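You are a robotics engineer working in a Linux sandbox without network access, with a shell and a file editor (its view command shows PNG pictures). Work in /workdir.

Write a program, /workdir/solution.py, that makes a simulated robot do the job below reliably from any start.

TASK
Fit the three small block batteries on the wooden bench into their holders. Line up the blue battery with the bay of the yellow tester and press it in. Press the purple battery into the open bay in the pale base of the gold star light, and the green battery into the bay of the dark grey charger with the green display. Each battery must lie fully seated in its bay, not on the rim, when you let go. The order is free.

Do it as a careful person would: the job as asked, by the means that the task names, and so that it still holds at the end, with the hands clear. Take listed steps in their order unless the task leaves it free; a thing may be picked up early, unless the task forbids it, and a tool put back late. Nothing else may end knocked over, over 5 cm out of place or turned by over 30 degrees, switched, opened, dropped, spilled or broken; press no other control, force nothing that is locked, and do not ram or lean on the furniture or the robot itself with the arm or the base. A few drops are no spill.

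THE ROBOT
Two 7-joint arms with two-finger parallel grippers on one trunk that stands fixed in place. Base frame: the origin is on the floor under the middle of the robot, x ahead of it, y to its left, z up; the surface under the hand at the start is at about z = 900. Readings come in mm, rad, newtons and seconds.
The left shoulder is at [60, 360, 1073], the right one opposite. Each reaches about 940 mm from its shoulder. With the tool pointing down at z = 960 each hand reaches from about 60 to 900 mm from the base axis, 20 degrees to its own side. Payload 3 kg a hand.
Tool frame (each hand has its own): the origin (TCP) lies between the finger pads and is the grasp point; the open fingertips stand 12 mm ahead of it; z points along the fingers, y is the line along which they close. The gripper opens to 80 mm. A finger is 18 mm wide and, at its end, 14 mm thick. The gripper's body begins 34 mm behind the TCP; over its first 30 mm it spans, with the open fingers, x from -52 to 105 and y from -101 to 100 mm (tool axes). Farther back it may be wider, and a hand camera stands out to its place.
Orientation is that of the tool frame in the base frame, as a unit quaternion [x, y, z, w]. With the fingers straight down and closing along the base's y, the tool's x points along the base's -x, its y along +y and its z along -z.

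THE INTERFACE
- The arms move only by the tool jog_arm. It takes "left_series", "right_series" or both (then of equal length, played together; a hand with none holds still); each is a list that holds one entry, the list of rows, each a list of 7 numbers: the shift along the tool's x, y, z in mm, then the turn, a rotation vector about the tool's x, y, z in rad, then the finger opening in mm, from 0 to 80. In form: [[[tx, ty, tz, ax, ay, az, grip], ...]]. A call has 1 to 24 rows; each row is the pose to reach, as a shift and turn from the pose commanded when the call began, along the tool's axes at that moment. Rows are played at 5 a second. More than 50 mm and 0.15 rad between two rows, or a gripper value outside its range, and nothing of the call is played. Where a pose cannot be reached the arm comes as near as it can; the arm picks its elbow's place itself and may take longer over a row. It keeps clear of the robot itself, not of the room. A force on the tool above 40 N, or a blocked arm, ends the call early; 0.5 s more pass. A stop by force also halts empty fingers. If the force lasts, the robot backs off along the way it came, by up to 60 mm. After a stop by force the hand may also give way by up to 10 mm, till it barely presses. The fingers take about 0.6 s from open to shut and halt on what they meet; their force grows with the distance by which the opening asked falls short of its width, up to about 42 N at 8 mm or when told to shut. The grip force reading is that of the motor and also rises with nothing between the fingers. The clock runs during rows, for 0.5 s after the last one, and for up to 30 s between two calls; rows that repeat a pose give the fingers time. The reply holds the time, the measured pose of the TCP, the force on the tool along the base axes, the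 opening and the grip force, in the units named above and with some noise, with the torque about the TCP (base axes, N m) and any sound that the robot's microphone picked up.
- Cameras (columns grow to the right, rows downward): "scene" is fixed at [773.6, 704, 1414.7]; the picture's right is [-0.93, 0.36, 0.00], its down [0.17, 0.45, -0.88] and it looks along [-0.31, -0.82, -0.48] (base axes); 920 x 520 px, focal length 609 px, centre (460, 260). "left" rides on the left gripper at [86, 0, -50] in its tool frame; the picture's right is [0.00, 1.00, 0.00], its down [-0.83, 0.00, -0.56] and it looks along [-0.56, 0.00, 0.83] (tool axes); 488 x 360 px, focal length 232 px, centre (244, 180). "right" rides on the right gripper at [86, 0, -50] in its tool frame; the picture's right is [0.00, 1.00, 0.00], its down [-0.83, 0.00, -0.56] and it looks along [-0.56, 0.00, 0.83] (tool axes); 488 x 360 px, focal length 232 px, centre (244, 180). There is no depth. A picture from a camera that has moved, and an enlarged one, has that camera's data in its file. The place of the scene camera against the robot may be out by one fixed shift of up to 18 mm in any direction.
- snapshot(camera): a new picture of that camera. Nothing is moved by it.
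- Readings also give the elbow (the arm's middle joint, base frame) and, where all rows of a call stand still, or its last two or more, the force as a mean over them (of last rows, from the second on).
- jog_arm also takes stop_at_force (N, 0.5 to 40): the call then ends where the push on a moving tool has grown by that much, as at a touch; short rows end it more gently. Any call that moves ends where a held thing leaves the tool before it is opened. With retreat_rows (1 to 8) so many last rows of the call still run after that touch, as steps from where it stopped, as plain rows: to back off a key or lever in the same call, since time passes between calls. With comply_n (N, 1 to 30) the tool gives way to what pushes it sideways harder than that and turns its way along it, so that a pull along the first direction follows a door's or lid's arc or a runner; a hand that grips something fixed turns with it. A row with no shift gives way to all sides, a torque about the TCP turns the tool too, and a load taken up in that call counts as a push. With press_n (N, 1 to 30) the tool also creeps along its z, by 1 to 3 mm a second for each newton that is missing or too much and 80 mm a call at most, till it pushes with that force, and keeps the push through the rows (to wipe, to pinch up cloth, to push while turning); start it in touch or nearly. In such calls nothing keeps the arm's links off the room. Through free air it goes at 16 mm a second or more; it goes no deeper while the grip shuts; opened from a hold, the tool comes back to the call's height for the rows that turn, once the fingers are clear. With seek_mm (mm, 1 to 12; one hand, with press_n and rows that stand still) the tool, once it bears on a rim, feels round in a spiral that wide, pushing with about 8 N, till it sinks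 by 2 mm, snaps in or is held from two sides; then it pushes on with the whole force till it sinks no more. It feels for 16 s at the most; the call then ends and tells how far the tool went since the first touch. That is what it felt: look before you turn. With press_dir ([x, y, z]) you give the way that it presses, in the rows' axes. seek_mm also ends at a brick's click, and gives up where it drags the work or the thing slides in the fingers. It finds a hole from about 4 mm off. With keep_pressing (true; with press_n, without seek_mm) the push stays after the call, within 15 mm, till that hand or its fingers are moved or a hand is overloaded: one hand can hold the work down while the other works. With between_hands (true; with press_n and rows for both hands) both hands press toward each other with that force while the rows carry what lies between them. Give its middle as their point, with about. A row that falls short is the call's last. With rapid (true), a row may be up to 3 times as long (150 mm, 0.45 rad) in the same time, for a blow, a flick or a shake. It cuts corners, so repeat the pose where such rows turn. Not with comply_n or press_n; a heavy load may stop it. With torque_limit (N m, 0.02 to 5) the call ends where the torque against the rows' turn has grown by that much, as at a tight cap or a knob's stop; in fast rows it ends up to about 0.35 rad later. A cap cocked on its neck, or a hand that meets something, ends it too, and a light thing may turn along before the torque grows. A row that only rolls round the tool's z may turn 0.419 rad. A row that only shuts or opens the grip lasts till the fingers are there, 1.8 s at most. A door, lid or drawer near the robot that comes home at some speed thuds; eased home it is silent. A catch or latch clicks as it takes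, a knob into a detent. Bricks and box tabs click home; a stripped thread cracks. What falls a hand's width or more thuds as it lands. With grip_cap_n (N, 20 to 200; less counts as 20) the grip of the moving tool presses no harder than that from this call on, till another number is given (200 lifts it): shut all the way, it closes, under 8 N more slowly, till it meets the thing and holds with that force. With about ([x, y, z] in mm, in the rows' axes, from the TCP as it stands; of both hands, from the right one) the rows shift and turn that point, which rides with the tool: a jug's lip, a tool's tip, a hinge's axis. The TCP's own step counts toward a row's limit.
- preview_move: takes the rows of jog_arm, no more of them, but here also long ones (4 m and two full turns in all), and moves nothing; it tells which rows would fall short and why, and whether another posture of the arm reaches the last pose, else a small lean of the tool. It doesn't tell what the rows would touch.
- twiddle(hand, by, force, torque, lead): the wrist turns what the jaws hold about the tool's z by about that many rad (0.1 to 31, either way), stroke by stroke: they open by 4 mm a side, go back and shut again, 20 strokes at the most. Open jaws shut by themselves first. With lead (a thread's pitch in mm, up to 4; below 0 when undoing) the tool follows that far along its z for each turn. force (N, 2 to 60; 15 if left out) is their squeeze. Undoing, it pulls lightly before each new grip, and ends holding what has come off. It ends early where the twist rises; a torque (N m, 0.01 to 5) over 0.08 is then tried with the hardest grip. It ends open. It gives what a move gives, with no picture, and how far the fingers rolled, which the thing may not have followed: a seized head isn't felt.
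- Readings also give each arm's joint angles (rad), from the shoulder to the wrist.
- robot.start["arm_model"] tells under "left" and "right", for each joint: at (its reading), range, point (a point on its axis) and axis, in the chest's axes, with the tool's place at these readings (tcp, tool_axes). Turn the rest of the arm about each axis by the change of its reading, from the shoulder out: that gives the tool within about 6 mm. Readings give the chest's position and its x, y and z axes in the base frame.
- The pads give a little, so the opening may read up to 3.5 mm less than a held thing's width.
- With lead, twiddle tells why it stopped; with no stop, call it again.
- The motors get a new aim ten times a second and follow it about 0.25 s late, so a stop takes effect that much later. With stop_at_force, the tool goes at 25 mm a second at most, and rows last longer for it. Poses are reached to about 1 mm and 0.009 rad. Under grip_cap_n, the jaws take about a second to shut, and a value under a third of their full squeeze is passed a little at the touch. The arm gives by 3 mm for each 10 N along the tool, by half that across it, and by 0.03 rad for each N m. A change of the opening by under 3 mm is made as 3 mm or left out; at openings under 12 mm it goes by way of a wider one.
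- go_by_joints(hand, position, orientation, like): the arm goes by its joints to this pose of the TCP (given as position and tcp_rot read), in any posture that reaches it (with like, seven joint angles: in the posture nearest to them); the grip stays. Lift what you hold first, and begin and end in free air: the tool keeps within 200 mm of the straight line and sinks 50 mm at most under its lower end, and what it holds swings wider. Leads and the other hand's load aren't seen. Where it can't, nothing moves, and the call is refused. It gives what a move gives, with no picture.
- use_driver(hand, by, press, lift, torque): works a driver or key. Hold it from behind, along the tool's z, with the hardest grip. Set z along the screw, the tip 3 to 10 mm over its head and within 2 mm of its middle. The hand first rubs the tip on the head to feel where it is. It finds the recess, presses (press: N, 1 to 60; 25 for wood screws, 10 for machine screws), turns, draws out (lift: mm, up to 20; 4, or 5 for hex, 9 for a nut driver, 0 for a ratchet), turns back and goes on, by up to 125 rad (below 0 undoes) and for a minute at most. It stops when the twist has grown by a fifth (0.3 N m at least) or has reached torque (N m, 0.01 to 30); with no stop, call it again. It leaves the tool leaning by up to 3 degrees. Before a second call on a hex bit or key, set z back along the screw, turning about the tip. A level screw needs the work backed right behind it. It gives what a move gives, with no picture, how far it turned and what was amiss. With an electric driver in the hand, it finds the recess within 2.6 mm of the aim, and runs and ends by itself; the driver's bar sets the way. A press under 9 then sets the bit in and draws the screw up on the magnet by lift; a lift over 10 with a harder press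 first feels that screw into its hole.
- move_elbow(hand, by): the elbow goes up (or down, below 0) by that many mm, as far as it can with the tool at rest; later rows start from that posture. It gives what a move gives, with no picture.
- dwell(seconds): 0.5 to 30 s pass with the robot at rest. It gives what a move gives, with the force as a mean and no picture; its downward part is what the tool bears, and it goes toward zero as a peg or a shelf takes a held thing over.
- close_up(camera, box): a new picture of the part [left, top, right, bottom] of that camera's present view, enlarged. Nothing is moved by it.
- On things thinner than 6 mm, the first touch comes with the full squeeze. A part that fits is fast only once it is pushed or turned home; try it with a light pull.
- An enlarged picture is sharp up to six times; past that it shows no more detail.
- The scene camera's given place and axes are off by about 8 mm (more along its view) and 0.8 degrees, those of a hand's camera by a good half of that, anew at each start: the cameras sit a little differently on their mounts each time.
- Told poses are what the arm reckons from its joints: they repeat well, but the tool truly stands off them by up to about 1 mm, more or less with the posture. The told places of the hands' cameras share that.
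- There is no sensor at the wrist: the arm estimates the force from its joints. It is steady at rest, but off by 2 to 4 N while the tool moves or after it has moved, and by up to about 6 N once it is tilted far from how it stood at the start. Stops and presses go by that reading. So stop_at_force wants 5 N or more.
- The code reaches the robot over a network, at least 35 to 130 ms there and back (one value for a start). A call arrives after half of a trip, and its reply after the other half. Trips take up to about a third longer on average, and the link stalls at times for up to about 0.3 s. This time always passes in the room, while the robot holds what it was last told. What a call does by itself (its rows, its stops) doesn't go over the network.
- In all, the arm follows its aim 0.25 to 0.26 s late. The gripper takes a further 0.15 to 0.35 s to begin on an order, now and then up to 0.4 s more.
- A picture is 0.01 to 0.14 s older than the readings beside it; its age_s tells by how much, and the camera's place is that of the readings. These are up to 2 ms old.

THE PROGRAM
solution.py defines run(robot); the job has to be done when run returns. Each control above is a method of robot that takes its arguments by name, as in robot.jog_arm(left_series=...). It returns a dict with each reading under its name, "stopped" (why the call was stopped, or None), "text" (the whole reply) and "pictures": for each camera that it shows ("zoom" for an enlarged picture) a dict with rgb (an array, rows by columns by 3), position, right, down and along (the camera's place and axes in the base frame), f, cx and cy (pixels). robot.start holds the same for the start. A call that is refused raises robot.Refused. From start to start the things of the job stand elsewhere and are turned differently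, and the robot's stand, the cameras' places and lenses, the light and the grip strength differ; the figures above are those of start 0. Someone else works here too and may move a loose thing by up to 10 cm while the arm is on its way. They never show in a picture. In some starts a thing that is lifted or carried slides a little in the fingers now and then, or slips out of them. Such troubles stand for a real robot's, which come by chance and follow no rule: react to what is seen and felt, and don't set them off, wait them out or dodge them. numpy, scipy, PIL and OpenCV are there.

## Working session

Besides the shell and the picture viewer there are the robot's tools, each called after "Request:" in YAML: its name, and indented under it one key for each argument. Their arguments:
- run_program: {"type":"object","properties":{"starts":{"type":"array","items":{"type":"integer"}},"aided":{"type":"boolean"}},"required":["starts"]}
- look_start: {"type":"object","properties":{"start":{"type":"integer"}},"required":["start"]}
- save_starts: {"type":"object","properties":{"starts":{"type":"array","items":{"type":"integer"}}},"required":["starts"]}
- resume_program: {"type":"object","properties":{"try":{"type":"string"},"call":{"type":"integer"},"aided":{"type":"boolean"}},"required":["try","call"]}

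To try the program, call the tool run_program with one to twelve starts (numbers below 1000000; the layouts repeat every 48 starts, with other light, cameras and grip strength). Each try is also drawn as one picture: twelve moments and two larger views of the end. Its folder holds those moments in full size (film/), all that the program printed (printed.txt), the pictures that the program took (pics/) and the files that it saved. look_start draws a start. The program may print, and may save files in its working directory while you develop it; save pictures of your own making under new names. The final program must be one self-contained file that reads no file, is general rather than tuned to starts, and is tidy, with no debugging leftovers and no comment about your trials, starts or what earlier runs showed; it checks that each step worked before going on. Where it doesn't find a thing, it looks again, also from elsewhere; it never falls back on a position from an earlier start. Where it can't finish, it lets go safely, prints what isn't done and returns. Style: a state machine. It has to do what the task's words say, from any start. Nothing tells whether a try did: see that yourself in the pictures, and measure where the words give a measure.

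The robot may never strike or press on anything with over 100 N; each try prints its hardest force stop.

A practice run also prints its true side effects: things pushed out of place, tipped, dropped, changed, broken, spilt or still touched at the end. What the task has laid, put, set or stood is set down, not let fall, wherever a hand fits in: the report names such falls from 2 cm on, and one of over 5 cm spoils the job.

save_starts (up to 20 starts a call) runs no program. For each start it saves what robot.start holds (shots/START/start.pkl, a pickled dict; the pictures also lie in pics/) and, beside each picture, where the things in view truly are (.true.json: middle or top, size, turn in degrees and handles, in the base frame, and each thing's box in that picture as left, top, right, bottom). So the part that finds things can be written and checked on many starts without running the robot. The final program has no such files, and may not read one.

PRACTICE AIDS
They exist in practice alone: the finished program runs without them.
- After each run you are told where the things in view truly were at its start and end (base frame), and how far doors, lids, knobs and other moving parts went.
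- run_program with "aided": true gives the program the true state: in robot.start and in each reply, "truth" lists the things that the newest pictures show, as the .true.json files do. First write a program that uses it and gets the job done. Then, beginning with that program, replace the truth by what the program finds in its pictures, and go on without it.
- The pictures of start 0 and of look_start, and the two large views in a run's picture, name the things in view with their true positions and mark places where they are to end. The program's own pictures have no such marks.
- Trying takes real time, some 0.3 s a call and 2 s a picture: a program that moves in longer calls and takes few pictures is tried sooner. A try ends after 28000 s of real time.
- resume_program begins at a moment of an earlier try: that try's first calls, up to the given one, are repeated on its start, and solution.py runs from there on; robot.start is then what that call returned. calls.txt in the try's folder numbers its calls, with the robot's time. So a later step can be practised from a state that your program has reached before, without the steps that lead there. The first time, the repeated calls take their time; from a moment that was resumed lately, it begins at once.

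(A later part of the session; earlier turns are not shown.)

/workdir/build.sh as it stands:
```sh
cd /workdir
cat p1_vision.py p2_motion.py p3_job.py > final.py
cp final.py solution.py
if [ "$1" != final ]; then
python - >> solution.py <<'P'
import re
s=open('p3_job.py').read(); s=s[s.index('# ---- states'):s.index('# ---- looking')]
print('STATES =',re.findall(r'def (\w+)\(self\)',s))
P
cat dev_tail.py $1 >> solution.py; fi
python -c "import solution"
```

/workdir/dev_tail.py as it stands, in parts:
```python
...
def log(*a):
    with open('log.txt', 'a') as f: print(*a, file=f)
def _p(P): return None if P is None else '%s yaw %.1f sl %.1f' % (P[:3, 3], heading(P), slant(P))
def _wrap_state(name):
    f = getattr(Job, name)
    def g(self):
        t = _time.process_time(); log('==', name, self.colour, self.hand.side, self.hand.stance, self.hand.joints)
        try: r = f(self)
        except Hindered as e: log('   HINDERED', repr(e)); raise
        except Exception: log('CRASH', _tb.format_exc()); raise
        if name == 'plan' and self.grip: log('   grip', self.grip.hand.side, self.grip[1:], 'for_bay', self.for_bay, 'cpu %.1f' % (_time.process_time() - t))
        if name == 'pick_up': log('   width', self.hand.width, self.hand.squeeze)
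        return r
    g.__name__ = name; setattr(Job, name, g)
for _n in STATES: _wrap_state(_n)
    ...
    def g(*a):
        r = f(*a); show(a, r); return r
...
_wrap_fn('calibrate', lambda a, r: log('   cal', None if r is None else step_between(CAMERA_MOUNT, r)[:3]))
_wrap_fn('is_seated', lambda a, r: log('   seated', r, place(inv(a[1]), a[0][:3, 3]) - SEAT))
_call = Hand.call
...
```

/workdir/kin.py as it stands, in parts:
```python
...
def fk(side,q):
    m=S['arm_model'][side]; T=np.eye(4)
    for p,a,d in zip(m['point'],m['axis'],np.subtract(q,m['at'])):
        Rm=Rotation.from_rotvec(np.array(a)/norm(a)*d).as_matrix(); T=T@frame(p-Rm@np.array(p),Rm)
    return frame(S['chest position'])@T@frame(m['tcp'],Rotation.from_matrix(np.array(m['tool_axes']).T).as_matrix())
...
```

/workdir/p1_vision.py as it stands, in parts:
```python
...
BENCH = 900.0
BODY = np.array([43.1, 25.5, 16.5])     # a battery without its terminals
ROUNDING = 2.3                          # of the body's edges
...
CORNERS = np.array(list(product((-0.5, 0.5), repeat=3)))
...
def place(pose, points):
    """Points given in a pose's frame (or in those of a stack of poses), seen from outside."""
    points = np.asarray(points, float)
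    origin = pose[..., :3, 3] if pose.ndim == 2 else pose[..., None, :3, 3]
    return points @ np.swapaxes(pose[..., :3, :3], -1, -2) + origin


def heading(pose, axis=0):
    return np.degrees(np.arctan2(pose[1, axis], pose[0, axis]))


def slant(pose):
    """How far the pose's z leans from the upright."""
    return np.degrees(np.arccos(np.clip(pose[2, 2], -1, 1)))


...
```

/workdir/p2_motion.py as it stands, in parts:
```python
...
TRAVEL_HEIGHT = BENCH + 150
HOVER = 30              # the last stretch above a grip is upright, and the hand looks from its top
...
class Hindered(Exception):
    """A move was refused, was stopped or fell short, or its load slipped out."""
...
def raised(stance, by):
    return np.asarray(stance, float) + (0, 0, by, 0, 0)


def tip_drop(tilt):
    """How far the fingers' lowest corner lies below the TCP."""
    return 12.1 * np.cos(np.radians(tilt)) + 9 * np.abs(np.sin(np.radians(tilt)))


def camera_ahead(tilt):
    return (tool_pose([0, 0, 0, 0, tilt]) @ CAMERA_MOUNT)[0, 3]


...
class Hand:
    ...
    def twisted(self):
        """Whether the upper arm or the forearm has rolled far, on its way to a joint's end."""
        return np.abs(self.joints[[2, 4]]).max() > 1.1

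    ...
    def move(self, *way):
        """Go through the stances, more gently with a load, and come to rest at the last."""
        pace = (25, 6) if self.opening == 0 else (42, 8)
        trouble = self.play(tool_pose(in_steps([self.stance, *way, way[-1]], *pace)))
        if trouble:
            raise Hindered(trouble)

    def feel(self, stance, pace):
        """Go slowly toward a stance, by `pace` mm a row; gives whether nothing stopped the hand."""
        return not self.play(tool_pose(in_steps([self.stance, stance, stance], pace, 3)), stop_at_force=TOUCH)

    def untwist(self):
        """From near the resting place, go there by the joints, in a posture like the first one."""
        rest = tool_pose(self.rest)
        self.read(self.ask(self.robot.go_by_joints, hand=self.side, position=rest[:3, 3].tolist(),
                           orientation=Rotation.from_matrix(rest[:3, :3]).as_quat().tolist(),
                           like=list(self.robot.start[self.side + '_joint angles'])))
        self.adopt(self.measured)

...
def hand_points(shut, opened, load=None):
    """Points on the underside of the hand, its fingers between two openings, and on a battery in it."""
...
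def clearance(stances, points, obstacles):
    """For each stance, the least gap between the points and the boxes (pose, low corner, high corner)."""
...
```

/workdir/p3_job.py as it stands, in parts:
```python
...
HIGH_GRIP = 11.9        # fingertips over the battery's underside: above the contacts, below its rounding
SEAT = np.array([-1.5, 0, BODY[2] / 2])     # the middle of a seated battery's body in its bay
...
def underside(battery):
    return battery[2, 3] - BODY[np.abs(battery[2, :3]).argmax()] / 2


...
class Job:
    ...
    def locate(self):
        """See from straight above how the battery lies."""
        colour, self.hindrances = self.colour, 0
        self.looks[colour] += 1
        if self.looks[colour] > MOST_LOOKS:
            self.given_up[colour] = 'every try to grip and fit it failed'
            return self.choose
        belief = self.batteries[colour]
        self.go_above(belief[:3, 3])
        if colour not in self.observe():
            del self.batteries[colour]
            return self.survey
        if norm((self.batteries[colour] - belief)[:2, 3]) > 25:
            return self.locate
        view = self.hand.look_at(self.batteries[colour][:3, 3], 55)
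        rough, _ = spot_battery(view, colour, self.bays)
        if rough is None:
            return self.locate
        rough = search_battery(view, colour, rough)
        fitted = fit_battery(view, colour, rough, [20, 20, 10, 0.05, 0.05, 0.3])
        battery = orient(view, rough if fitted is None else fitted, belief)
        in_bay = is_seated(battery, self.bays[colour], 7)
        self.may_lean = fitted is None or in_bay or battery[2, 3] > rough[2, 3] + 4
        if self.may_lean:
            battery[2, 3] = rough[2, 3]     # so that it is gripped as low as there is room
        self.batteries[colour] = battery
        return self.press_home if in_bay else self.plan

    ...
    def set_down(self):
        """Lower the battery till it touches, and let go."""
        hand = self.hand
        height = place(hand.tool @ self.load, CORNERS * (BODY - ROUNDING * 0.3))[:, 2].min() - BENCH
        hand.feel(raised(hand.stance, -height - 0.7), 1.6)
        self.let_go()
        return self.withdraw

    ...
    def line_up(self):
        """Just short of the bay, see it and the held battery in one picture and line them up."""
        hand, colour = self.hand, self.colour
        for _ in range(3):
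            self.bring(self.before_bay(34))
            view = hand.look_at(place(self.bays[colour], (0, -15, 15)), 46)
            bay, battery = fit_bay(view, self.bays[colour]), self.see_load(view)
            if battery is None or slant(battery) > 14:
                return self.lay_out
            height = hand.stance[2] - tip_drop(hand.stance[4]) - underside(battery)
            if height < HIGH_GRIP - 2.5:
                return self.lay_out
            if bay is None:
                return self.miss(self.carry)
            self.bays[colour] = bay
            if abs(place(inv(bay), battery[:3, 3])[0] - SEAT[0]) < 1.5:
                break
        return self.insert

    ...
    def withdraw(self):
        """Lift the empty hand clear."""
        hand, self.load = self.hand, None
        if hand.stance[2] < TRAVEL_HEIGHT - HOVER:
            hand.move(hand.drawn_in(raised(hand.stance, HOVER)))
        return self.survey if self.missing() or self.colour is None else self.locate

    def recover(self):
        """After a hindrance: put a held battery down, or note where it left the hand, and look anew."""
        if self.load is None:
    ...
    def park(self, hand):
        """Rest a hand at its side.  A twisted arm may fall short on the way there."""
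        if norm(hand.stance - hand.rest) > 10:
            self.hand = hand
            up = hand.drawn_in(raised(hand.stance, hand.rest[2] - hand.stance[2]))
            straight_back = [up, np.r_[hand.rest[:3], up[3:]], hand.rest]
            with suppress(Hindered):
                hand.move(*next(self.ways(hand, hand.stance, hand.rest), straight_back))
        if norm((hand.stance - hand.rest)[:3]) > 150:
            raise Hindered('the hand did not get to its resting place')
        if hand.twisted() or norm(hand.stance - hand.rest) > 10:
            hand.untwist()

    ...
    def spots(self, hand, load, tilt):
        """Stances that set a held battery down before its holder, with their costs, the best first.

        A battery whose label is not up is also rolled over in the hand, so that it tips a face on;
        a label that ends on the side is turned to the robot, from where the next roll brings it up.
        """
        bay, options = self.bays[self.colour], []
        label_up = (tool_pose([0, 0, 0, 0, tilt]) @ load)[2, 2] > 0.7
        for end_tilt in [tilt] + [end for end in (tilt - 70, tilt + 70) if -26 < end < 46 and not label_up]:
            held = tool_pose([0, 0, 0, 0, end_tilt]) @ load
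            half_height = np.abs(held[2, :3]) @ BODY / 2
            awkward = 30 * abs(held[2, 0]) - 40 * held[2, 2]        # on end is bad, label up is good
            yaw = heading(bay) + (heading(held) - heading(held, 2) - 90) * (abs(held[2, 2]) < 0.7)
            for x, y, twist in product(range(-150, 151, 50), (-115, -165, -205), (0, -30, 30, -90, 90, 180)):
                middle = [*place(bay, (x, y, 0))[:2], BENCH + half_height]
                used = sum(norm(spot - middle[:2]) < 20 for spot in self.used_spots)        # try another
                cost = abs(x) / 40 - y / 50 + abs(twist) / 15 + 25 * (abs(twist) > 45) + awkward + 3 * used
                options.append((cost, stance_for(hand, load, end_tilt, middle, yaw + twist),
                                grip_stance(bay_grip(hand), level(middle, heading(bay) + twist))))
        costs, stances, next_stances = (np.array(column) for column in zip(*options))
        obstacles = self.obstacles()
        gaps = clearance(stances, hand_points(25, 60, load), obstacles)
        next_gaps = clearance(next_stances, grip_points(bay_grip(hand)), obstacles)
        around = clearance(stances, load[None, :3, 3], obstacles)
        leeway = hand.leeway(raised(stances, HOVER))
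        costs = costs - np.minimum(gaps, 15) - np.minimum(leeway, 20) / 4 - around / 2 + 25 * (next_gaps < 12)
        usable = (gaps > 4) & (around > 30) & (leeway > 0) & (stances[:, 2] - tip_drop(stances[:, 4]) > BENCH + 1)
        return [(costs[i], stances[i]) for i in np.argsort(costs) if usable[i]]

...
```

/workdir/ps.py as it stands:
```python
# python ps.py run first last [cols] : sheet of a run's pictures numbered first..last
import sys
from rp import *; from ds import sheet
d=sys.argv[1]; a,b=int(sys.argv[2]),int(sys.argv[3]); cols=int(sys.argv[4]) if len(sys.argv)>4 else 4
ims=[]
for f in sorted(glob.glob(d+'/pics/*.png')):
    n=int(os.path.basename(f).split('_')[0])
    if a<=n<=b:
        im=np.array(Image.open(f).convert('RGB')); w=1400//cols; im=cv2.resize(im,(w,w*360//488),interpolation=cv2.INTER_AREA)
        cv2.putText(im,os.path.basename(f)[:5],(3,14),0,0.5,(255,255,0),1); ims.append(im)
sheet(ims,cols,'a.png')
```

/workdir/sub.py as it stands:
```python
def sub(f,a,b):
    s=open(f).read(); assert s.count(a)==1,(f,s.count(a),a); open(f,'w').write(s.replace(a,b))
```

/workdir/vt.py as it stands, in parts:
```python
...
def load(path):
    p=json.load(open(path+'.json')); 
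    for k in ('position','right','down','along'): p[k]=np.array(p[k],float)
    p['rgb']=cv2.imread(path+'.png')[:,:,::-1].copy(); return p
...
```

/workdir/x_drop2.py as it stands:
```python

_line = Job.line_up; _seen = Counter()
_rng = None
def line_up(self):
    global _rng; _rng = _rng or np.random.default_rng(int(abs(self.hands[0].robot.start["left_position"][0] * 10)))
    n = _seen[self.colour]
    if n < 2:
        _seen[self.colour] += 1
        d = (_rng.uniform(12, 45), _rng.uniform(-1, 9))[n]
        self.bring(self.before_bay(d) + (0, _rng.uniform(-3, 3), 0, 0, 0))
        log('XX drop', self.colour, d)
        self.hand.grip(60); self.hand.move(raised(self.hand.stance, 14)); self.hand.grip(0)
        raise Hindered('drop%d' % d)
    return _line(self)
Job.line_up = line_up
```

```bash
cd /workdir; for s in 300 26; do n=$(grep -n "did not get" runs/028_start$s/log.txt | head -1 | cut -d: -f1); sed -n "$((n-22)),$((n+8))p" runs/028_start$s/log.txt | cut -c1-260 | grep -v "seated\|bat "; echo; done; grep "STOP None" runs/028_start300/log.txt | head -2
```

```text
   grip right (0, -1, 0, 10.5, 7, 0, 0) for_bay False cpu 1.0
== approach purple right [ 764.1 -299.  1049.5    5.    20.1] [-0.6  0.5  0.8  1.8 -0.5  0.7 -2.9]
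== pick_up purple right [ 804.2 -293.6  942.1 -178.8    0. ] [-0.1  0.8  0.2  1.3 -0.2  1.1  0.2]
   width 47.4 21.9
== lay_out purple right [ 804.2 -293.6  942.1 -178.8    0. ] [-0.1  0.8  0.2  1.3 -0.2  1.1  0.2]
== set_down purple right [ 678.  -293.6  934.7   -0.2    0. ] [-0.6  0.5  0.8  1.9 -0.4  0.9 -2.7]
== withdraw purple right [ 678.  -293.6  921.6   -0.2    0. ] [-0.6  0.5  0.7  1.9 -0.5  0.9 -2.7]
== locate purple right [ 678.  -293.6  951.6   -0.2    0. ] [-0.6  0.5  0.8  1.9 -0.4  0.9 -2.8]
== plan purple right [ 615.7 -304.3 1050.1    6.    20. ] [-0.8 -0.1  0.9  2.3  0.2  0.5 -3.3]
   grip right (0, 1, -25, 10.5, 7, 0, 0) for_bay False cpu 3.3
== approach purple right [ 615.7 -304.3 1050.1    6.    20. ] [-0.8 -0.1  0.9  2.3  0.2  0.5 -3.3]
== pick_up purple right [ 678.7 -293.2  925.5 -179.6  -25. ] [-2.2 -0.5  2.4  2.2  0.8  0.3 -0.5]
   width 47.4 22.7
== lay_out purple right [ 678.7 -293.2  925.5 -179.6  -25. ] [-2.2 -0.5  2.4  2.2  0.8  0.3 -0.5]
== set_down purple right [ 716.  -348.   928.4   -0.3   45. ] [-2.7 -0.5  2.5  2.2 -0.8 -0.4 -2.2]
== withdraw purple right [ 716.  -348.   915.2   -0.3   45. ] [-2.6 -0.6  2.4  2.2 -0.8 -0.4 -2.2]
== locate purple right [ 716.  -348.   945.2   -0.3   45. ] [-2.7 -0.5  2.5  2.2 -0.9 -0.4 -2.2]
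   STOP None [715.6, -348.5, 1136.4] [-0.1, -1.4, -0.3] 58.5 clock: 496.2 left_position: [447.4, 380.1, 1188.8] left_tcp_rot: [0.0, 1.0, -0.001, -0.002] left_force: [-0.4, 1.2, 1.2] left_wrist_torque: [-0.17, -0.1, 0.09] 
   HINDERED Hindered('the hand did not get to its resting place')
== recover purple right [ 715.6 -348.5 1136.4   -0.4   45.2] [-2.8 -0.3  2.7  1.5 -2.8 -0.6 -0.2]
== withdraw purple right [ 715.6 -348.5 1136.4   -0.4   45.2] [-2.8 -0.3  2.7  1.5 -2.8 -0.6 -0.2]
== locate purple right [ 715.6 -348.5 1136.4   -0.4   45.2] [-2.8 -0.3  2.7  1.5 -2.8 -0.6 -0.2]
   STOP None [715.6, -348.4, 1137.4] [0.2, -1.3, -0.3] 58.5 clock: 497.0 left_position: [447.4, 380.2, 1188.8] left_tcp_rot: [0.0, 1.0, -0.002, -0.002] left_force: [-0.3, 1.2, 1.2] left_wrist_torque: [-0.17, -0.11, 0.1] 
   HINDERED Hindered('the hand did not get to its resting place')
== recover purple right [ 715.6 -348.4 1137.4   -0.4   45.2] [-2.8 -0.3  2.7  1.5 -2.8 -0.6 -0.2]
== withdraw purple right [ 715.6 -348.4 1137.4   -0.4   45.2] [-2.8 -0.3  2.7  1.5 -2.8 -0.6 -0.2]
== locate purple right [ 715.6 -348.4 1137.4   -0.4   45.2] [-2.8 -0.3  2.7  1.5 -2.8 -0.6 -0.2]

   grip left (0, -1, -25, 8.5, 7, 0, 0) for_bay False cpu 4.7
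== approach blue left [ 510.3  192.1 1050.5  -20.8   20.3] [ 0.5 -0.3 -0.2  2.6 -0.1  0.5 -3.1]
== pick_up blue left [567.2 170.8 922.7  36.4 -25. ] [ 0.4  0.3 -0.1  2.   0.4  1.1 -2.5]
   width 47.2 41.4
== lay_out blue left [567.2 170.8 922.7  36.4 -25. ] [ 0.4  0.3 -0.1  2.   0.4  1.1 -2.5]
== set_down blue left [597.9 148.9 935.3 180.4 -25. ] [ 1.1  0.2 -0.7  2.4 -0.1  0.2  0.6]
== withdraw blue left [597.9 148.9 922.3 180.4 -25. ] [ 1.1  0.3 -0.7  2.4 -0.1  0.2  0.5]
== locate blue left [597.9 148.9 952.3 180.4 -25. ] [ 1.2  0.2 -0.8  2.4 -0.2  0.2  0.6]
== plan blue left [ 539.4  173.3 1050.5  -21.    19.9] [ 1.8 -0.9 -1.3  2.4 -1.2  1.  -2.4]
   grip left (0, 1, 45, 8.5, 7, 0, 0) for_bay False cpu 4.4
== approach blue left [ 450.  380. 1190.  180.    0.] [ 0.6 -0.6 -0.5  2.3 -0.3  1.4  0.2]
== pick_up blue left [599.1 149.9 922.9   1.1  45. ] [ 2.2 -0.7 -1.8  2.3 -2.   0.8 -1.3]
   width 47.2 42.4
== lay_out blue left [599.1 149.9 922.9   1.1  45. ] [ 2.2 -0.7 -1.8  2.3 -2.   0.8 -1.3]
== set_down blue left [608.7  48.8 927.8  -0.1 -25. ] [ 2.8 -1.1 -1.9  1.4 -0.7  1.6 -2.2]
== withdraw blue left [608.7  48.8 914.7  -0.1 -25. ] [ 2.8 -1.2 -1.9  1.4 -0.8  1.6 -2.2]
== locate blue left [608.7  48.8 944.7  -0.1 -25. ] [ 2.8 -1.1 -1.9  1.4 -0.7  1.6 -2.2]
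   STOP None [602.9, 52.6, 1126.2] [-1.9, 0.8, 1.5] 58.1 clock: 835.4 left_position: [602.9, 52.6, 1126.2] left_tcp_rot: [0.976, 0.0, -0.216, 0.0] left_force: [-1.9, 0.8, 1.5] left_wrist_torque: [-0.17, -0.53, 0.15] l
   HINDERED Hindered('the hand did not get to its resting place')
== recover blue left [ 602.9   52.6 1126.2    0.   -25. ] [ 2.9 -1.1 -1.6  1.1 -0.7  2.  -2.2]
== withdraw blue left [ 602.9   52.6 1126.2    0.   -25. ] [ 2.9 -1.1 -1.6  1.1 -0.7  2.  -2.2]
== locate blue left [ 602.9   52.6 1126.2    0.   -25. ] [ 2.9 -1.1 -1.6  1.1 -0.7  2.  -2.2]
   STOP None [603.3, 52.9, 1129.0] [-1.3, 1.0, 1.0] 58.1 clock: 836.2 left_position: [603.3, 52.9, 1129.0] left_tcp_rot: [0.976, -0.001, -0.216, 0.004] left_force: [-1.3, 1.0, 1.0] left_wrist_torque: [-0.24, -0.49, 0.
   HINDERED Hindered('the hand did not get to its resting place')
== recover blue left [ 603.3   52.9 1129.    -0.   -25. ] [ 2.9 -1.1 -1.6  1.1 -0.7  2.  -2.2]
== withdraw blue left [ 603.3   52.9 1129.    -0.   -25. ] [ 2.9 -1.1 -1.6  1.1 -0.7  2.  -2.2]
== locate blue left [ 603.3   52.9 1129.    -0.   -25. ] [ 2.9 -1.1 -1.6  1.1 -0.7  2.  -2.2]

   STOP None [715.6, -348.5, 1136.4] [-0.1, -1.4, -0.3] 58.5 clock: 496.2 left_position: [447.4, 380.1, 1188.8] left_tcp_rot: [0.0, 1.0, -0.001, -0.002] left_force: [-0.4, 1.2, 1.2] left_wrist_torque: [-0.17, -0.1, 0.09] 
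   STOP None [715.6, -348.4, 1137.4] [0.2, -1.3, -0.3] 58.5 clock: 497.0 left_position: [447.4, 380.2, 1188.8] left_tcp_rot: [0.0, 1.0, -0.002, -0.002] left_force: [-0.3, 1.2, 1.2] left_wrist_torque: [-0.17, -0.11, 0.1] 
```

```bash
cd /workdir; cat kin.py | head -60; python - <<'P'
import pickle
s=pickle.load(open('shots/0/start.pkl','rb')); print(s['arm_model']['right']['range'])
P
```

```text
import pickle
from final import *
np.set_printoptions(precision=2,suppress=True,linewidth=190)
S=pickle.load(open('/workdir/shots/0/start.pkl','rb'))
def fk(side,q):
    m=S['arm_model'][side]; T=np.eye(4)
    for p,a,d in zip(m['point'],m['axis'],np.subtract(q,m['at'])):
        Rm=Rotation.from_rotvec(np.array(a)/norm(a)*d).as_matrix(); T=T@frame(p-Rm@np.array(p),Rm)
    return frame(S['chest position'])@T@frame(m['tcp'],Rotation.from_matrix(np.array(m['tool_axes']).T).as_matrix())
def ik(side,st,q3,q0=None):
    m=S['arm_model'][side]; T=tool_pose(st)
    f=lambda q: np.r_[step_between(T,fk(side,q))*[1,1,1,300,300,300],300*(q[2]-q3)]
    if q0 is None:
        b=np.arctan2(st[1]-m['point'][0][1],st[0]-60)
        q0=[-b,0.3,0,1.6,0,2.0,-b+np.radians(st[3])-np.pi*(1 if side=='left' else -1)]
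    r=least_squares(f,q0); return r.x,r.cost
if __name__=='__main__':
    for side in('left','right'): print(side,{k:v for k,v in S['arm_model'][side].items() if k in('at','range','tcp','tool_axes')}); print(S['arm_model'][side]['axis'])
    for st in ([500,-420,1150,0,42],[500,-360,1050,0,42],[690,-260,1130,0,42],[600,-345,927,0,42],[670,-345,967,0,42],[760,-345,985,0,42],[792,-345,950,0,42],[893,-295,950,0,42],[780,-60,960,0,42],[880,-10,960,0,42],[620,-60,927,0,42]):
        print(st,*[ik('right',np.array(st,float),q3)[0] for q3 in (0,0.4)])
[[-2.86234, 2.86234], [-1.72788, 1.72788], [-2.86234, 2.86234], [0.10472, 3.03687], [-2.86234, 2.86234], [-0.57596, 3.12414], [-3.64774, 2.07694]]
```

```bash
cd /workdir; grep -h UNTWIST runs/02[1-8]*/log.txt | sed 's/ UNTWIST//' | awk 'NR%4==0' | cut -c1-140 | head -24; python - <<'P'
from kin import *
np.set_printoptions(precision=0)
for side,q,r in(('right',[-2.8,-0.3,2.7,1.5,-2.8,-0.6,-0.2],[-0.1,-0.4,0.1,2.2,0,1.4,0]),('left',[2.9,-1.1,-1.6,1.1,-0.7,2.,-2.2],[0.6,-0.6,-0.5,2.3,-0.3,1.4,0.2]),('right',[-2.6,-0.6,2.4,2.2,-0.8,-0.4,-2.2],[-0.1,-0.4,0.1,2.2,0,1.4,0])):
    print([fk(side,np.add(q,t*np.subtract(r,q)))[:3,3] for t in np.linspace(0,1,7)])
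P
```

```text
   right [ 1.9  0.9 -2.3  2.2  0.6  1.6 -0.6] [ 0.  -0.5 -0.   2.3 -0.   1.4 -0. ] [ 449.8 -379.5 1189.6 -179.9   -0. ]
   left [-2.3  0.7  2.5  2.3 -0.4  1.5  0.3] [-0.3 -0.6  0.2  2.3  0.1  1.4 -0.2] [ 449.9  379.6 1189.4  180.1   -0.1]
   left [-2.3  0.7  2.5  2.3 -0.4  1.5  0.3] [-0.3 -0.6  0.2  2.3  0.1  1.4 -0.2] [ 450.2  380.1 1190.3  180.1   -0.1]
   left [-2.3  0.7  2.5  2.3 -0.4  1.5  0.3] [-0.4 -0.6  0.3  2.3  0.2  1.4 -0.2] [ 449.2  380.2 1189.7  180.     0.1]
[array([ 704., -339., 1151.]), array([ 751., -269., 1183.]), array([ 769., -261., 1257.]), array([ 740., -309., 1327.]), array([ 667., -380., 1336.]), array([ 577., -411., 1267.]), array([ 482., -359., 1176.])]
[array([ 592.,   22., 1117.]), array([ 608.,  128., 1199.]), array([ 587.,  217., 1263.]), array([ 547.,  279., 1296.]), array([ 508.,  315., 1292.]), array([ 480.,  342., 1249.]), array([ 456.,  378., 1175.])]
[array([ 698., -376.,  893.]), array([ 716., -397.,  982.]), array([ 704., -402., 1091.]), array([ 660., -401., 1177.]), array([ 602., -399., 1214.]), array([ 542., -388., 1206.]), array([ 482., -359., 1176.])]
```

```bash
cd /workdir; python - <<'P'
from sub import sub
sub('p3_job.py', """        if norm((hand.stance - hand.rest)[:3]) > 150:
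            raise Hindered('the hand did not get to its resting place')
        if hand.twisted()""", """        if hand.stance[2] < TRAVEL_HEIGHT - HOVER:
            raise Hindered('the hand did not get clear of the bench')
        if norm((hand.stance - hand.rest)[:2]) > 150:
            with suppress(Hindered):
                hand.move(np.r_[hand.rest[:2], hand.stance[2:]])
        if hand.twisted()""")
sub('p3_job.py', '"""Rest a hand at its side.  A twisted arm may fall short on the way there."""', '"""Rest a hand at its side.  A twisted arm may fall short; it backs off and goes on by its joints."""')
sub('p2_motion.py', '"""From near the resting place, go there by the joints, in a posture like the first one."""', '"""Go to the resting place by the joints, in a posture like the first one."""')
sub('dev_tail.py', "lambda a, r: log('   seated', r, place(inv(a[1]), a[0][:3, 3]) - SEAT))", "lambda a, r: (r or a[2] < 5) and log('   seated', r, place(inv(a[1]), a[0][:3, 3]) - SEAT))")
sub('dev_tail.py', "    g.__name__ = name; setattr", "    g.__name__ = name; setattr")
sub('dev_tail.py', "'%s yaw %.1f sl %.1f' % (P[:3, 3], heading(P), slant(P))", "'%s yaw %.1f sl %.1f' % (P[:3, 3], heading(P), slant(P))")
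sub('dev_tail.py', "        if name == 'pick_up'", "        if name == 'locate' and self.colour in self.batteries: log('   lies', _p(self.batteries[self.colour]), self.batteries[self.colour][:3, 2], 'lean' * int(self.may_lean))\n        if name == 'pick_up'")
P
n=$(grep -n "XX drop blue" runs/028_start26/log.txt | head -1 | cut -d: -f1);  m=$(grep -n "did not get" runs/028_start26/log.txt | head -1 | cut -d: -f1); sed -n "$n,${m}p" runs/028_start26/log.txt | grep -v "seated\|== plan\|== approach\|== lay_out\|== withdraw\|== locate\|HINDERED\|== recover" | cut -c1-100 | sed 's/\] \[.*//'
```

```text
XX drop blue 27.625915681848035
   bat [735.7 151.1 949. ] yaw 94.0 sl 0.5 h 94.5 
   grip left (0, 1, -25, 6, 7, 0, 0) for_bay False cpu 2.9
== pick_up blue left [735.6 153.1 951.3 184.  -25. 
   width 47.2 41.8
   STOP stopped in row 5 (left hand): the held thing left the tool; the commanded pose is now the me
   bat [737.1 156.3 940. ] yaw 93.3 sl 1.2 h 104.3 
   grip left (0, 1, -25, 6, 7, 0, 0) for_bay False cpu 2.7
   bat None  guess [737.1 156.3 940. ] yaw 93.3 sl 178.8
   bat [736.5 157.6 949.4] yaw 93.2 sl 0.5 h 94.2 
   grip left (0, 1, -25, 6, 7, 0, 0) for_bay False cpu 2.8
== pick_up blue left [736.4 159.6 951.3 183.2 -25. 
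   width 47.2 41.9
== set_down blue left [608.5 303.  931.1 180.2  45. 
   bat [597.  303.8 914.1] yaw 90.5 sl 89.8 h 134.6 
   grip left (0, 1, -25, 8.5, 7, 0, 0) for_bay False cpu 3.8
   bat [596.9 302.2 912.4] yaw 90.6 sl 90.3 h 39.5 
== pick_up blue left [596.8 304.2 922.9 180.6 -25. 
   width 47.2 42.5
== set_down blue left [597.5 203.  935.3 180.4 -25. 
   STOP stopped in row 6 (left hand): the force on the tool changed by as much as was asked; the com
   bat [596.4 204.7 913.6] yaw 89.7 sl 89.8 h 134.5 
   grip left (0, 1, -25, 8.5, 7, 0, 0) for_bay False cpu 4.5
   bat [596.1 202.9 912.2] yaw 89.7 sl 90.2 h 39.2 
== pick_up blue left [596.1 204.9 922.7 179.7 -25. 
   width 47.2 42.0
== set_down blue left [598.7 102.5 938.6 180.6 -25.3
   STOP stopped in row 6 (left hand): the force on the tool changed by as much as was asked; the com
   bat [597.7 104.8 914.3] yaw 91.1 sl 89.7 h 134.1 
   grip left (0, 1, -25, 8.5, 7, 0, 0) for_bay False cpu 4.3
   bat [597.3 102.4 912.4] yaw 91.0 sl 90.3 h 40.0 
== pick_up blue left [597.3 104.4 922.9 181.  -25. 
   width 47.2 42.0
== set_down blue left [638.6  53.3 935.4 180.4 -25. 
   bat [639.2  56.  913.7] yaw 90.4 sl 89.9 h 134.3 
   grip left (0, 1, -25, 8.5, 7, 0, 0) for_bay False cpu 4.1
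   bat [638.6  55.  912.4] yaw 90.5 sl 90.1 h 39.7 
== pick_up blue left [638.6  57.  922.9 180.5 -25. 
   width 47.2 42.2
== set_down blue left [636.8 253.9 938.9 180.6 -25.1
   STOP stopped in row 5 (left hand): the force on the tool changed by as much as was asked; the com
   bat [637.5 254.7 914. ] yaw 89.9 sl 89.8 h 134.3 
   grip left (0, 1, -25, 8.5, 7, 0, 0) for_bay False cpu 4.4
   bat [637.4 253.7 912.1] yaw 89.7 sl 90.3 h 40.5 
== pick_up blue left [637.4 255.7 922.6 179.7 -25. 
   width 47.2 42.0
== set_down blue left [637.9 153.3 935.3 180.4 -25. 
   bat [638.2 154.1 913.9] yaw 91.4 sl 90.1 h 133.9 
   grip left (0, 1, -25, 8.5, 7, 0, 0) for_bay False cpu 4.6
   bat [638.2 152.9 912.4] yaw 91.1 sl 89.8 h 40.4 
== pick_up blue left [638.2 154.9 922.9 181.1 -25. 
   width 47.2 42.2
== set_down blue left [686.7 303.6 935.3 180.4 -25. 
   bat [686.4 303.4 913.6] yaw 91.0 sl 89.7 h 134.4 
   grip left (0, 1, -25, 8.5, 7, 0, 0) for_bay False cpu 3.2
   bat [686.2 301.2 912.1] yaw 91.0 sl 90.3 h 39.9 
== pick_up blue left [686.2 303.2 922.6 181.  -25. 
   width 47.2 42.0
== set_down blue left [597.1 253.  935.3 180.4 -25. 
   bat [597.2 256.9 913.9] yaw 90.4 sl 89.7 h 134.6 
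   grip left (0, 1, -25, 8.5, 7, 0, 0) for_bay False cpu 5.2
   bat [596.7 255.6 912.3] yaw 90.5 sl 90.2 h 40.8 
== pick_up blue left [596.6 257.6 922.8 180.5 -25. 
   width 47.2 41.6
== set_down blue left [598.6  53.  935.3 180.4 -25. 
   bat [599.8  53.9 913.7] yaw 91.7 sl 89.8 h 133.7 
   grip left (0, 1, -25, 8.5, 7, 0, 0) for_bay False cpu 5.0
   bat [599.5  52.6 912.3] yaw 91.8 sl 90.2 h 39.9 
== pick_up blue left [599.4  54.6 922.8 181.8 -25. 
   width 47.2 42.0
== set_down blue left [636.7 303.3 935.4 180.4 -25. 
   bat [636.6 306.1 913.8] yaw 90.9 sl 89.8 h 134.8 
   grip left (0, 1, -25, 8.5, 7, 0, 0) for_bay False cpu 2.9
   bat [636.1 304.8 912. ] yaw 91.0 sl 90.2 h 39.3 
== pick_up blue left [636.1 306.8 922.5 181.  -25. 
   width 47.2 41.3
== set_down blue left [639.    3.3 935.3 180.4 -25. 
   bat [640.9   6.8 914.1] yaw 90.8 sl 90.0 h 135.5 
   grip left (0, 1, -25, 8.5, 7, 0, 0) for_bay False cpu 3.4
   bat [640.4   5.9 912.2] yaw 90.8 sl 90.0 h 39.8 
== pick_up blue left [640.4   7.9 922.7 180.8 -25. 
   width 47.2 41.0
== set_down blue left [637.5 203.3 935.5 180.4 -25. 
   bat [637.8 202.  913.7] yaw 90.3 sl 89.9 h 134.9 
   grip left (0, 1, -25, 8.5, 7, 0, 0) for_bay False cpu 3.3
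   bat [638.  200.9 912.3] yaw 90.4 sl 90.1 h 39.5 
== pick_up blue left [637.9 202.9 922.8 180.4 -25. 
   width 47.6 41.5
== set_down blue left [638.2 102.7 938.4 180.5 -25.2
   STOP stopped in row 6 (left hand): the force on the tool changed by as much as was asked; the com
   bat [635.2 105.1 914.1] yaw 91.7 sl 89.9 h 134.8 
   grip left (0, 1, -25, 8.5, 7, 0, 0) for_bay False cpu 3.4
   bat [635.1 102.9 912. ] yaw 91.5 sl 90.0 h 39.6 
== pick_up blue left [635.  104.9 922.6 181.5 -25. 
   width 47.2 42.0
   STOP stopped in row 9 (left hand): the held thing left the tool; the commanded pose is now the me
   bat [568.7 169.2 914.2] yaw 126.5 sl 90.1 h 134.6 
   grip left (0, -1, -25, 8.5, 7, 0, 0) for_bay False cpu 4.7
   bat [568.4 169.2 912.2] yaw 126.4 sl 90.1 h 39.9 
== pick_up blue left [567.2 170.8 922.7  36.4 -25. 
   width 47.2 41.4
== set_down blue left [597.9 148.9 935.3 180.4 -25. 
   bat [599.1 151.9 913.5] yaw 91.1 sl 90.0 h 135.3 
   grip left (0, 1, 45, 8.5, 7, 0, 0) for_bay False cpu 4.4
   bat [599.  151.9 912.2] yaw -88.9 sl 90.0 h 39.3 
== pick_up blue left [599.1 149.9 922.9   1.1  45. 
   width 47.2 42.4
== set_down blue left [608.7  48.8 927.8  -0.1 -25. 
   STOP None [602.9, 52.6, 1126.2
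```

```bash
cd /workdir; python - <<'P'
from sub import sub
sub('p3_job.py', """        height = place(hand.tool @ self.load, CORNERS * (BODY - ROUNDING * 0.3))[:, 2].min() - BENCH
        hand.feel(raised(hand.stance, -height - 0.7), 1.6)
""", """        lowest = place(hand.tool @ self.load, CORNERS * (BODY - ROUNDING * 0.3))[:, 2].min()
        hand.feel(raised(hand.stance, max(BENCH - 0.7 - lowest, BENCH + 1 - fingertips(hand.stance))), 1.6)
""")
sub('p3_job.py', """        obstacles = self.obstacles()
        gaps = clearance(stances, hand_points(25, 60, load), obstacles)
""", """        short = np.maximum(BENCH + 1 - fingertips(stances), 0)      # where they would touch first
        stances[:, 2] += short
        obstacles = self.obstacles()
        gaps = clearance(stances, hand_points(25, 60, load), obstacles)
""")
sub('p3_job.py', """        costs = costs - np.minimum(gaps, 15) - np.minimum(leeway, 20) / 4 - around / 2 + 25 * (next_gaps < 12)
        usable = (gaps > 4) & (around > 30) & (leeway > 0) & (stances[:, 2] - tip_drop(stances[:, 4]) > BENCH + 1)
""", """        costs += 4 * short + 25 * (next_gaps < 12) - np.minimum(gaps, 15) - np.minimum(leeway, 20) / 4 - around / 2
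        usable = (gaps > 4) & (around > 30) & (leeway > 0) & (short < 6)
""")
sub('p3_job.py', """            height = hand.stance[2] - tip_drop(hand.stance[4]) - underside(battery)
            if height < HIGH_GRIP - 2.5:
""", """            if fingertips(hand.stance) - underside(battery) < HIGH_GRIP - 2.5:
""")
sub('p3_job.py', """        colour, self.hindrances = self.colour, 0
""", """        colour, self.hindrances = self.colour, 0
        self.seated.discard(colour)
""")
sub('p2_motion.py', """def camera_ahead(tilt):""", """def fingertips(stances):
    \"\"\"The height of the fingers' lowest corner.\"\"\"
    return stances[..., 2] - tip_drop(stances[..., 4])


def camera_ahead(tilt):""")
P
sh build.sh x_drop2.py
```

```text
(no output)
```

Request:
run_program:
  starts: [26,300,302,303]

```text
start 26: the program ran to its end; ended at 799 s after 477 calls; force stops 0; side effects: none; picture: runs/029_start26/film.png
truly, at the start (base frame, mm): rechargeable battery middle [626.0, 272.0, 908.0], turned 69.0 degrees; battery tester bay top [803.0, 150.0, 930.0], turned -90.0 degrees; rechargeable battery middle [552.0, -409.0, 908.0], turned -145.0 degrees; star light battery bay top [793.0, -345.0, 922.0], turned -90.0 degrees; rechargeable battery middle [550.0, -54.0, 908.0], turned 1.0 degrees; battery charger bay top [780.0, -60.0, 932.0], turned -90.0 degrees; battery tester test key middle [712.0, 150.0, 931.0], slid to -0.0 (shut 0.0, open 2.0); battery tester middle [758.0, 150.0, 921.0], turned -90.0 degrees; star light battery lid middle [830.0, -345.0, 954.0], turned to 85.0 degrees (shut 0.0, open 85.0); bubble wand wheel middle [823.0, 470.0, 1060.0], turned to 0.0 degrees (shut 0.0, open 360.0); bubble machine power switch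 middle [888.0, 410.0, 1103.0], slid to -0.0 (shut 0.0, open 2.0); star marquee light middle [828.0, -380.0, 1075.0], turned -90.0 degrees; hire bench second drawer middle [651.0, -193.0, 797.0], slid to 0.0 (shut 0.0, open 320.0); battery charger middle [760.0, -60.0, 922.0], turned -90.0 degrees; star marquee light power switch middle [783.0, -440.0, 923.0], slid to -0.0 (shut 0.0, open 2.0); bubble mix beaker middle [568.0, 550.0, 970.0], turned 180.0 degrees
truly, at the end (base frame, mm): rechargeable battery middle [803.0, 148.0, 939.0], turned -90.0 degrees; battery tester bay top [803.0, 148.0, 930.0], turned -91.0 degrees; rechargeable battery middle [793.0, -348.0, 931.0], turned -90.0 degrees; star light battery bay top [793.0, -347.0, 922.0], turned -90.0 degrees; rechargeable battery middle [780.0, -59.0, 941.0], turned -92.0 degrees; battery charger bay top [782.0, -59.0, 932.0], turned -92.0 degrees; bubble mix beaker middle [568.0, 550.0, 970.0], turned 180.0 degrees; bubble wand wheel middle [823.0, 470.0, 1060.0], turned to 0.0 degrees (shut 0.0, open 360.0); star marquee light power switch middle [784.0, -442.0, 923.0], slid to -0.0 (shut 0.0, open 2.0); bubble feed cup middle [793.0, 470.0, 951.0], turned 180.0 degrees; battery tester test key middle [712.0, 149.0, 931.0], slid to -0.0 (shut 0.0, open 2.0); star marquee light middle [828.0, -382.0, 1075.0], turned -90.0 degrees; bubble machine power switch middle [888.0, 410.0, 1103.0], slid to -0.0 (shut 0.0, open 2.0); star light battery lid middle [830.0, -347.0, 954.0], turned to 85.0 degrees (shut 0.0, open 85.0)
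truly, parts that move: battery tester test key slides from 0 (shut) to 2 (open) mm: -0 at the start, -0 to -0 on the way, -0 at the end; star light battery lid turns from 0 (shut) to 85 (open) degrees: 85 at the start, 85 to 85 on the way, 85 at the end; bubble wand wheel turns from 0 (shut) to 360 (open) degrees: 0 at the start, 0 to 0 on the way, 0 at the end; bubble machine power switch slides from 0 (shut) to 2 (open) mm: -0 at the start, -0 to -0 on the way, -0 at the end; hire bench second drawer slides from 0 (shut) to 320 (open) mm: 0 at the start, 0 to 0 on the way, 0 at the end; star marquee light power switch slides from 0 (shut) to 2 (open) mm: -0 at the start, -0 to -0 on the way, -0 at the end

start 300: the program ran to its end; ended at 842 s after 506 calls; force stops 0; side effects: none; picture: runs/029_start300/film.png
truly, at the start (base frame, mm): rechargeable battery middle [772.0, 358.0, 908.0], turned -62.0 degrees; battery tester bay top [853.0, 200.0, 930.0], turned -90.0 degrees; rechargeable battery middle [593.0, -126.0, 908.0], turned 80.0 degrees; star light battery bay top [843.0, -295.0, 922.0], turned -90.0 degrees; rechargeable battery middle [683.0, 62.0, 908.0], turned -39.0 degrees; battery charger bay top [830.0, -10.0, 932.0], turned -90.0 degrees; battery tester test key middle [762.0, 200.0, 931.0], slid to -0.0 (shut 0.0, open 2.0); star marquee light middle [878.0, -330.0, 1075.0], turned -90.0 degrees; star light battery lid middle [880.0, -295.0, 954.0], turned to 85.0 degrees (shut 0.0, open 85.0); battery tester middle [808.0, 200.0, 921.0], turned -90.0 degrees; star marquee light power switch middle [833.0, -390.0, 923.0], slid to -0.0 (shut 0.0, open 2.0)
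truly, at the end (base frame, mm): rechargeable battery middle [853.0, 199.0, 939.0], turned -91.0 degrees; battery tester bay top [853.0, 200.0, 930.0], turned -90.0 degrees; rechargeable battery middle [844.0, -296.0, 931.0], turned -90.0 degrees; star light battery bay top [843.0, -296.0, 922.0], turned -90.0 degrees; rechargeable battery middle [831.0, -11.0, 941.0], turned -90.0 degrees; battery charger bay top [830.0, -11.0, 932.0], turned -91.0 degrees; bubble mix beaker middle [618.0, 600.0, 970.0], turned 180.0 degrees; battery tester test key middle [762.0, 200.0, 931.0], slid to -0.0 (shut 0.0, open 2.0)
truly, parts that move: battery tester test key slides from 0 (shut) to 2 (open) mm: -0 at the start, -0 to -0 on the way, -0 at the end; star light battery lid turns from 0 (shut) to 85 (open) degrees: 85 at the start, 85 to 85 on the way, 85 at the end; star marquee light power switch slides from 0 (shut) to 2 (open) mm: -0 at the start, -0 to -0 on the way, -0 at the end; bubble machine power switch slides from 0 (shut) to 2 (open) mm: -0 at the start, -0 to -0 on the way, -0 at the end; bubble wand wheel turns from 0 (shut) to 360 (open) degrees: 0 at the start, 0 to 0 on the way, 0 at the end; hire bench first drawer slides from 0 (shut) to 320 (open) mm: 0 at the start, 0 to 0 on the way, 0 at the end; hire bench second drawer slides from 0 (shut) to 320 (open) mm: 0 at the start, 0 to 0 on the way, 0 at the end; mirror ball globe turns from 0 (shut) to 360 (open) degrees: -0 at the start, -0 to -0 on the way, -0 at the end

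start 302: the program ran to its end; ended at 2063 s after 2928 calls; force stops 0; side effects: none; picture: runs/029_start302/film.png
truly, at the start (base frame, mm): rechargeable battery middle [648.0, 254.0, 908.0], turned 8.0 degrees; battery tester bay top [803.0, 150.0, 930.0], turned -90.0 degrees; rechargeable battery middle [679.0, -477.0, 908.0], turned 71.0 degrees; star light battery bay top [793.0, -345.0, 922.0], turned -90.0 degrees; rechargeable battery middle [627.0, -223.0, 908.0], turned -67.0 degrees; battery charger bay top [780.0, -60.0, 932.0], turned -90.0 degrees; battery tester test key middle [712.0, 150.0, 931.0], slid to -0.0 (shut 0.0, open 2.0); battery tester middle [758.0, 150.0, 921.0], turned -90.0 degrees; star marquee light middle [828.0, -380.0, 1075.0], turned -90.0 degrees; star light battery lid middle [831.0, -345.0, 954.0], turned to 85.0 degrees (shut 0.0, open 85.0); star marquee light power switch middle [783.0, -440.0, 923.0], slid to -0.0 (shut 0.0, open 2.0); battery charger middle [760.0, -60.0, 922.0], turned -90.0 degrees; bubble machine power switch middle [888.0, 410.0, 1103.0], slid to -0.0 (shut 0.0, open 2.0); hire bench second drawer middle [651.0, -193.0, 797.0], slid to 0.0 (shut 0.0, open 320.0); bubble wand wheel middle [823.0, 470.0, 1060.0], turned to 0.0 degrees (shut 0.0, open 360.0)
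truly, at the end (base frame, mm): rechargeable battery middle [803.0, 148.0, 939.0], turned -90.0 degrees; battery tester bay top [803.0, 149.0, 930.0], turned -91.0 degrees; rechargeable battery middle [794.0, -346.0, 931.0], turned -90.0 degrees; star light battery bay top [793.0, -345.0, 922.0], turned -90.0 degrees; rechargeable battery middle [732.0, -65.0, 943.0], turned -81.0 degrees; battery charger bay top [780.0, -60.0, 932.0], turned -90.0 degrees; bubble mix beaker middle [568.0, 550.0, 970.0], turned 180.0 degrees; bubble wand wheel middle [823.0, 470.0, 1060.0], turned to 0.0 degrees (shut 0.0, open 360.0); star marquee light power switch middle [783.0, -440.0, 923.0], slid to -0.0 (shut 0.0, open 2.0); bubble feed cup middle [793.0, 470.0, 951.0], turned -180.0 degrees; battery tester test key middle [712.0, 150.0, 931.0], slid to -0.0 (shut 0.0, open 2.0); star marquee light middle [828.0, -380.0, 1075.0], turned -90.0 degrees; hire bench first drawer middle [651.0, 342.0, 797.0], slid to 0.0 (shut 0.0, open 320.0); bubble machine power switch middle [888.0, 410.0, 1103.0], slid to -0.0 (shut 0.0, open 2.0); star light battery lid middle [831.0, -345.0, 954.0], turned to 85.0 degrees (shut 0.0, open 85.0)
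truly, parts that move: battery tester test key slides from 0 (shut) to 2 (open) mm: -0 at the start, -0 to -0 on the way, -0 at the end; star light battery lid turns from 0 (shut) to 85 (open) degrees: 85 at the start, 85 to 85 on the way, 85 at the end; star marquee light power switch slides from 0 (shut) to 2 (open) mm: -0 at the start, -0 to -0 on the way, -0 at the end; bubble machine power switch slides from 0 (shut) to 2 (open) mm: -0 at the start, -0 to -0 on the way, -0 at the end; hire bench second drawer slides from 0 (shut) to 320 (open) mm: 0 at the start, 0 to 0 on the way, 0 at the end; bubble wand wheel turns from 0 (shut) to 360 (open) degrees: 0 at the start, 0 to 0 on the way, 0 at the end; hire bench first drawer slides from 0 (shut) to 320 (open) mm: 0 at the start, 0 to 0 on the way, 0 at the end
Not done: the green battery is not seated in the charger; every try to grip and fit it failed.

start 303: the program ran to its end; ended at 775 s after 447 calls; force stops 0; side effects: none; picture: runs/029_start303/film.png
truly, at the start (base frame, mm): rechargeable battery middle [572.0, 264.0, 908.0], turned 54.0 degrees; battery tester bay top [853.0, 250.0, 930.0], turned -90.0 degrees; rechargeable battery middle [684.0, -162.0, 908.0], turned 164.0 degrees; star light battery bay top [843.0, -245.0, 922.0], turned -90.0 degrees; rechargeable battery middle [541.0, -58.0, 908.0], turned 131.0 degrees; battery charger bay top [830.0, 40.0, 932.0], turned -90.0 degrees; star marquee light middle [878.0, -280.0, 1075.0], turned -90.0 degrees; star marquee light power switch middle [833.0, -340.0, 923.0], slid to -0.0 (shut 0.0, open 2.0); star light battery lid middle [880.0, -245.0, 954.0], turned to 85.0 degrees (shut 0.0, open 85.0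); battery tester test key middle [762.0, 250.0, 931.0], slid to -0.0 (shut 0.0, open 2.0); hire bench second drawer middle [701.0, -93.0, 797.0], slid to 0.0 (shut 0.0, open 320.0)
truly, at the end (base frame, mm): rechargeable battery middle [853.0, 248.0, 939.0], turned -90.0 degrees; battery tester bay top [853.0, 248.0, 930.0], turned -91.0 degrees; rechargeable battery middle [843.0, -248.0, 931.0], turned -90.0 degrees; star light battery bay top [843.0, -247.0, 922.0], turned -90.0 degrees; rechargeable battery middle [830.0, 39.0, 941.0], turned -90.0 degrees; battery charger bay top [830.0, 40.0, 932.0], turned -90.0 degrees; bubble mix beaker middle [618.0, 650.0, 970.0], turned 180.0 degrees; battery tester test key middle [763.0, 249.0, 931.0], slid to -0.0 (shut 0.0, open 2.0)
truly, parts that move: star marquee light power switch slides from 0 (shut) to 2 (open) mm: -0 at the start, -0 to -0 on the way, -0 at the end; star light battery lid turns from 0 (shut) to 85 (open) degrees: 85 at the start, 85 to 85 on the way, 85 at the end; battery tester test key slides from 0 (shut) to 2 (open) mm: -0 at the start, -0 to -0 on the way, -0 at the end; hire bench second drawer slides from 0 (shut) to 320 (open) mm: 0 at the start, 0 to 0 on the way, 0 at the end; bubble machine power switch slides from 0 (shut) to 2 (open) mm: -0 at the start, -0 to -0 on the way, -0 at the end; hire bench first drawer slides from 0 (shut) to 320 (open) mm: 0 at the start, 0 to 0 on the way, 0 at the end; bubble wand wheel turns from 0 (shut) to 360 (open) degrees: 0 at the start, 0 to 0 on the way, 0 at the end; mirror ball globe turns from 0 (shut) to 360 (open) degrees: -0 at the start, -0 to -0 on the way, -0 at the end
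```

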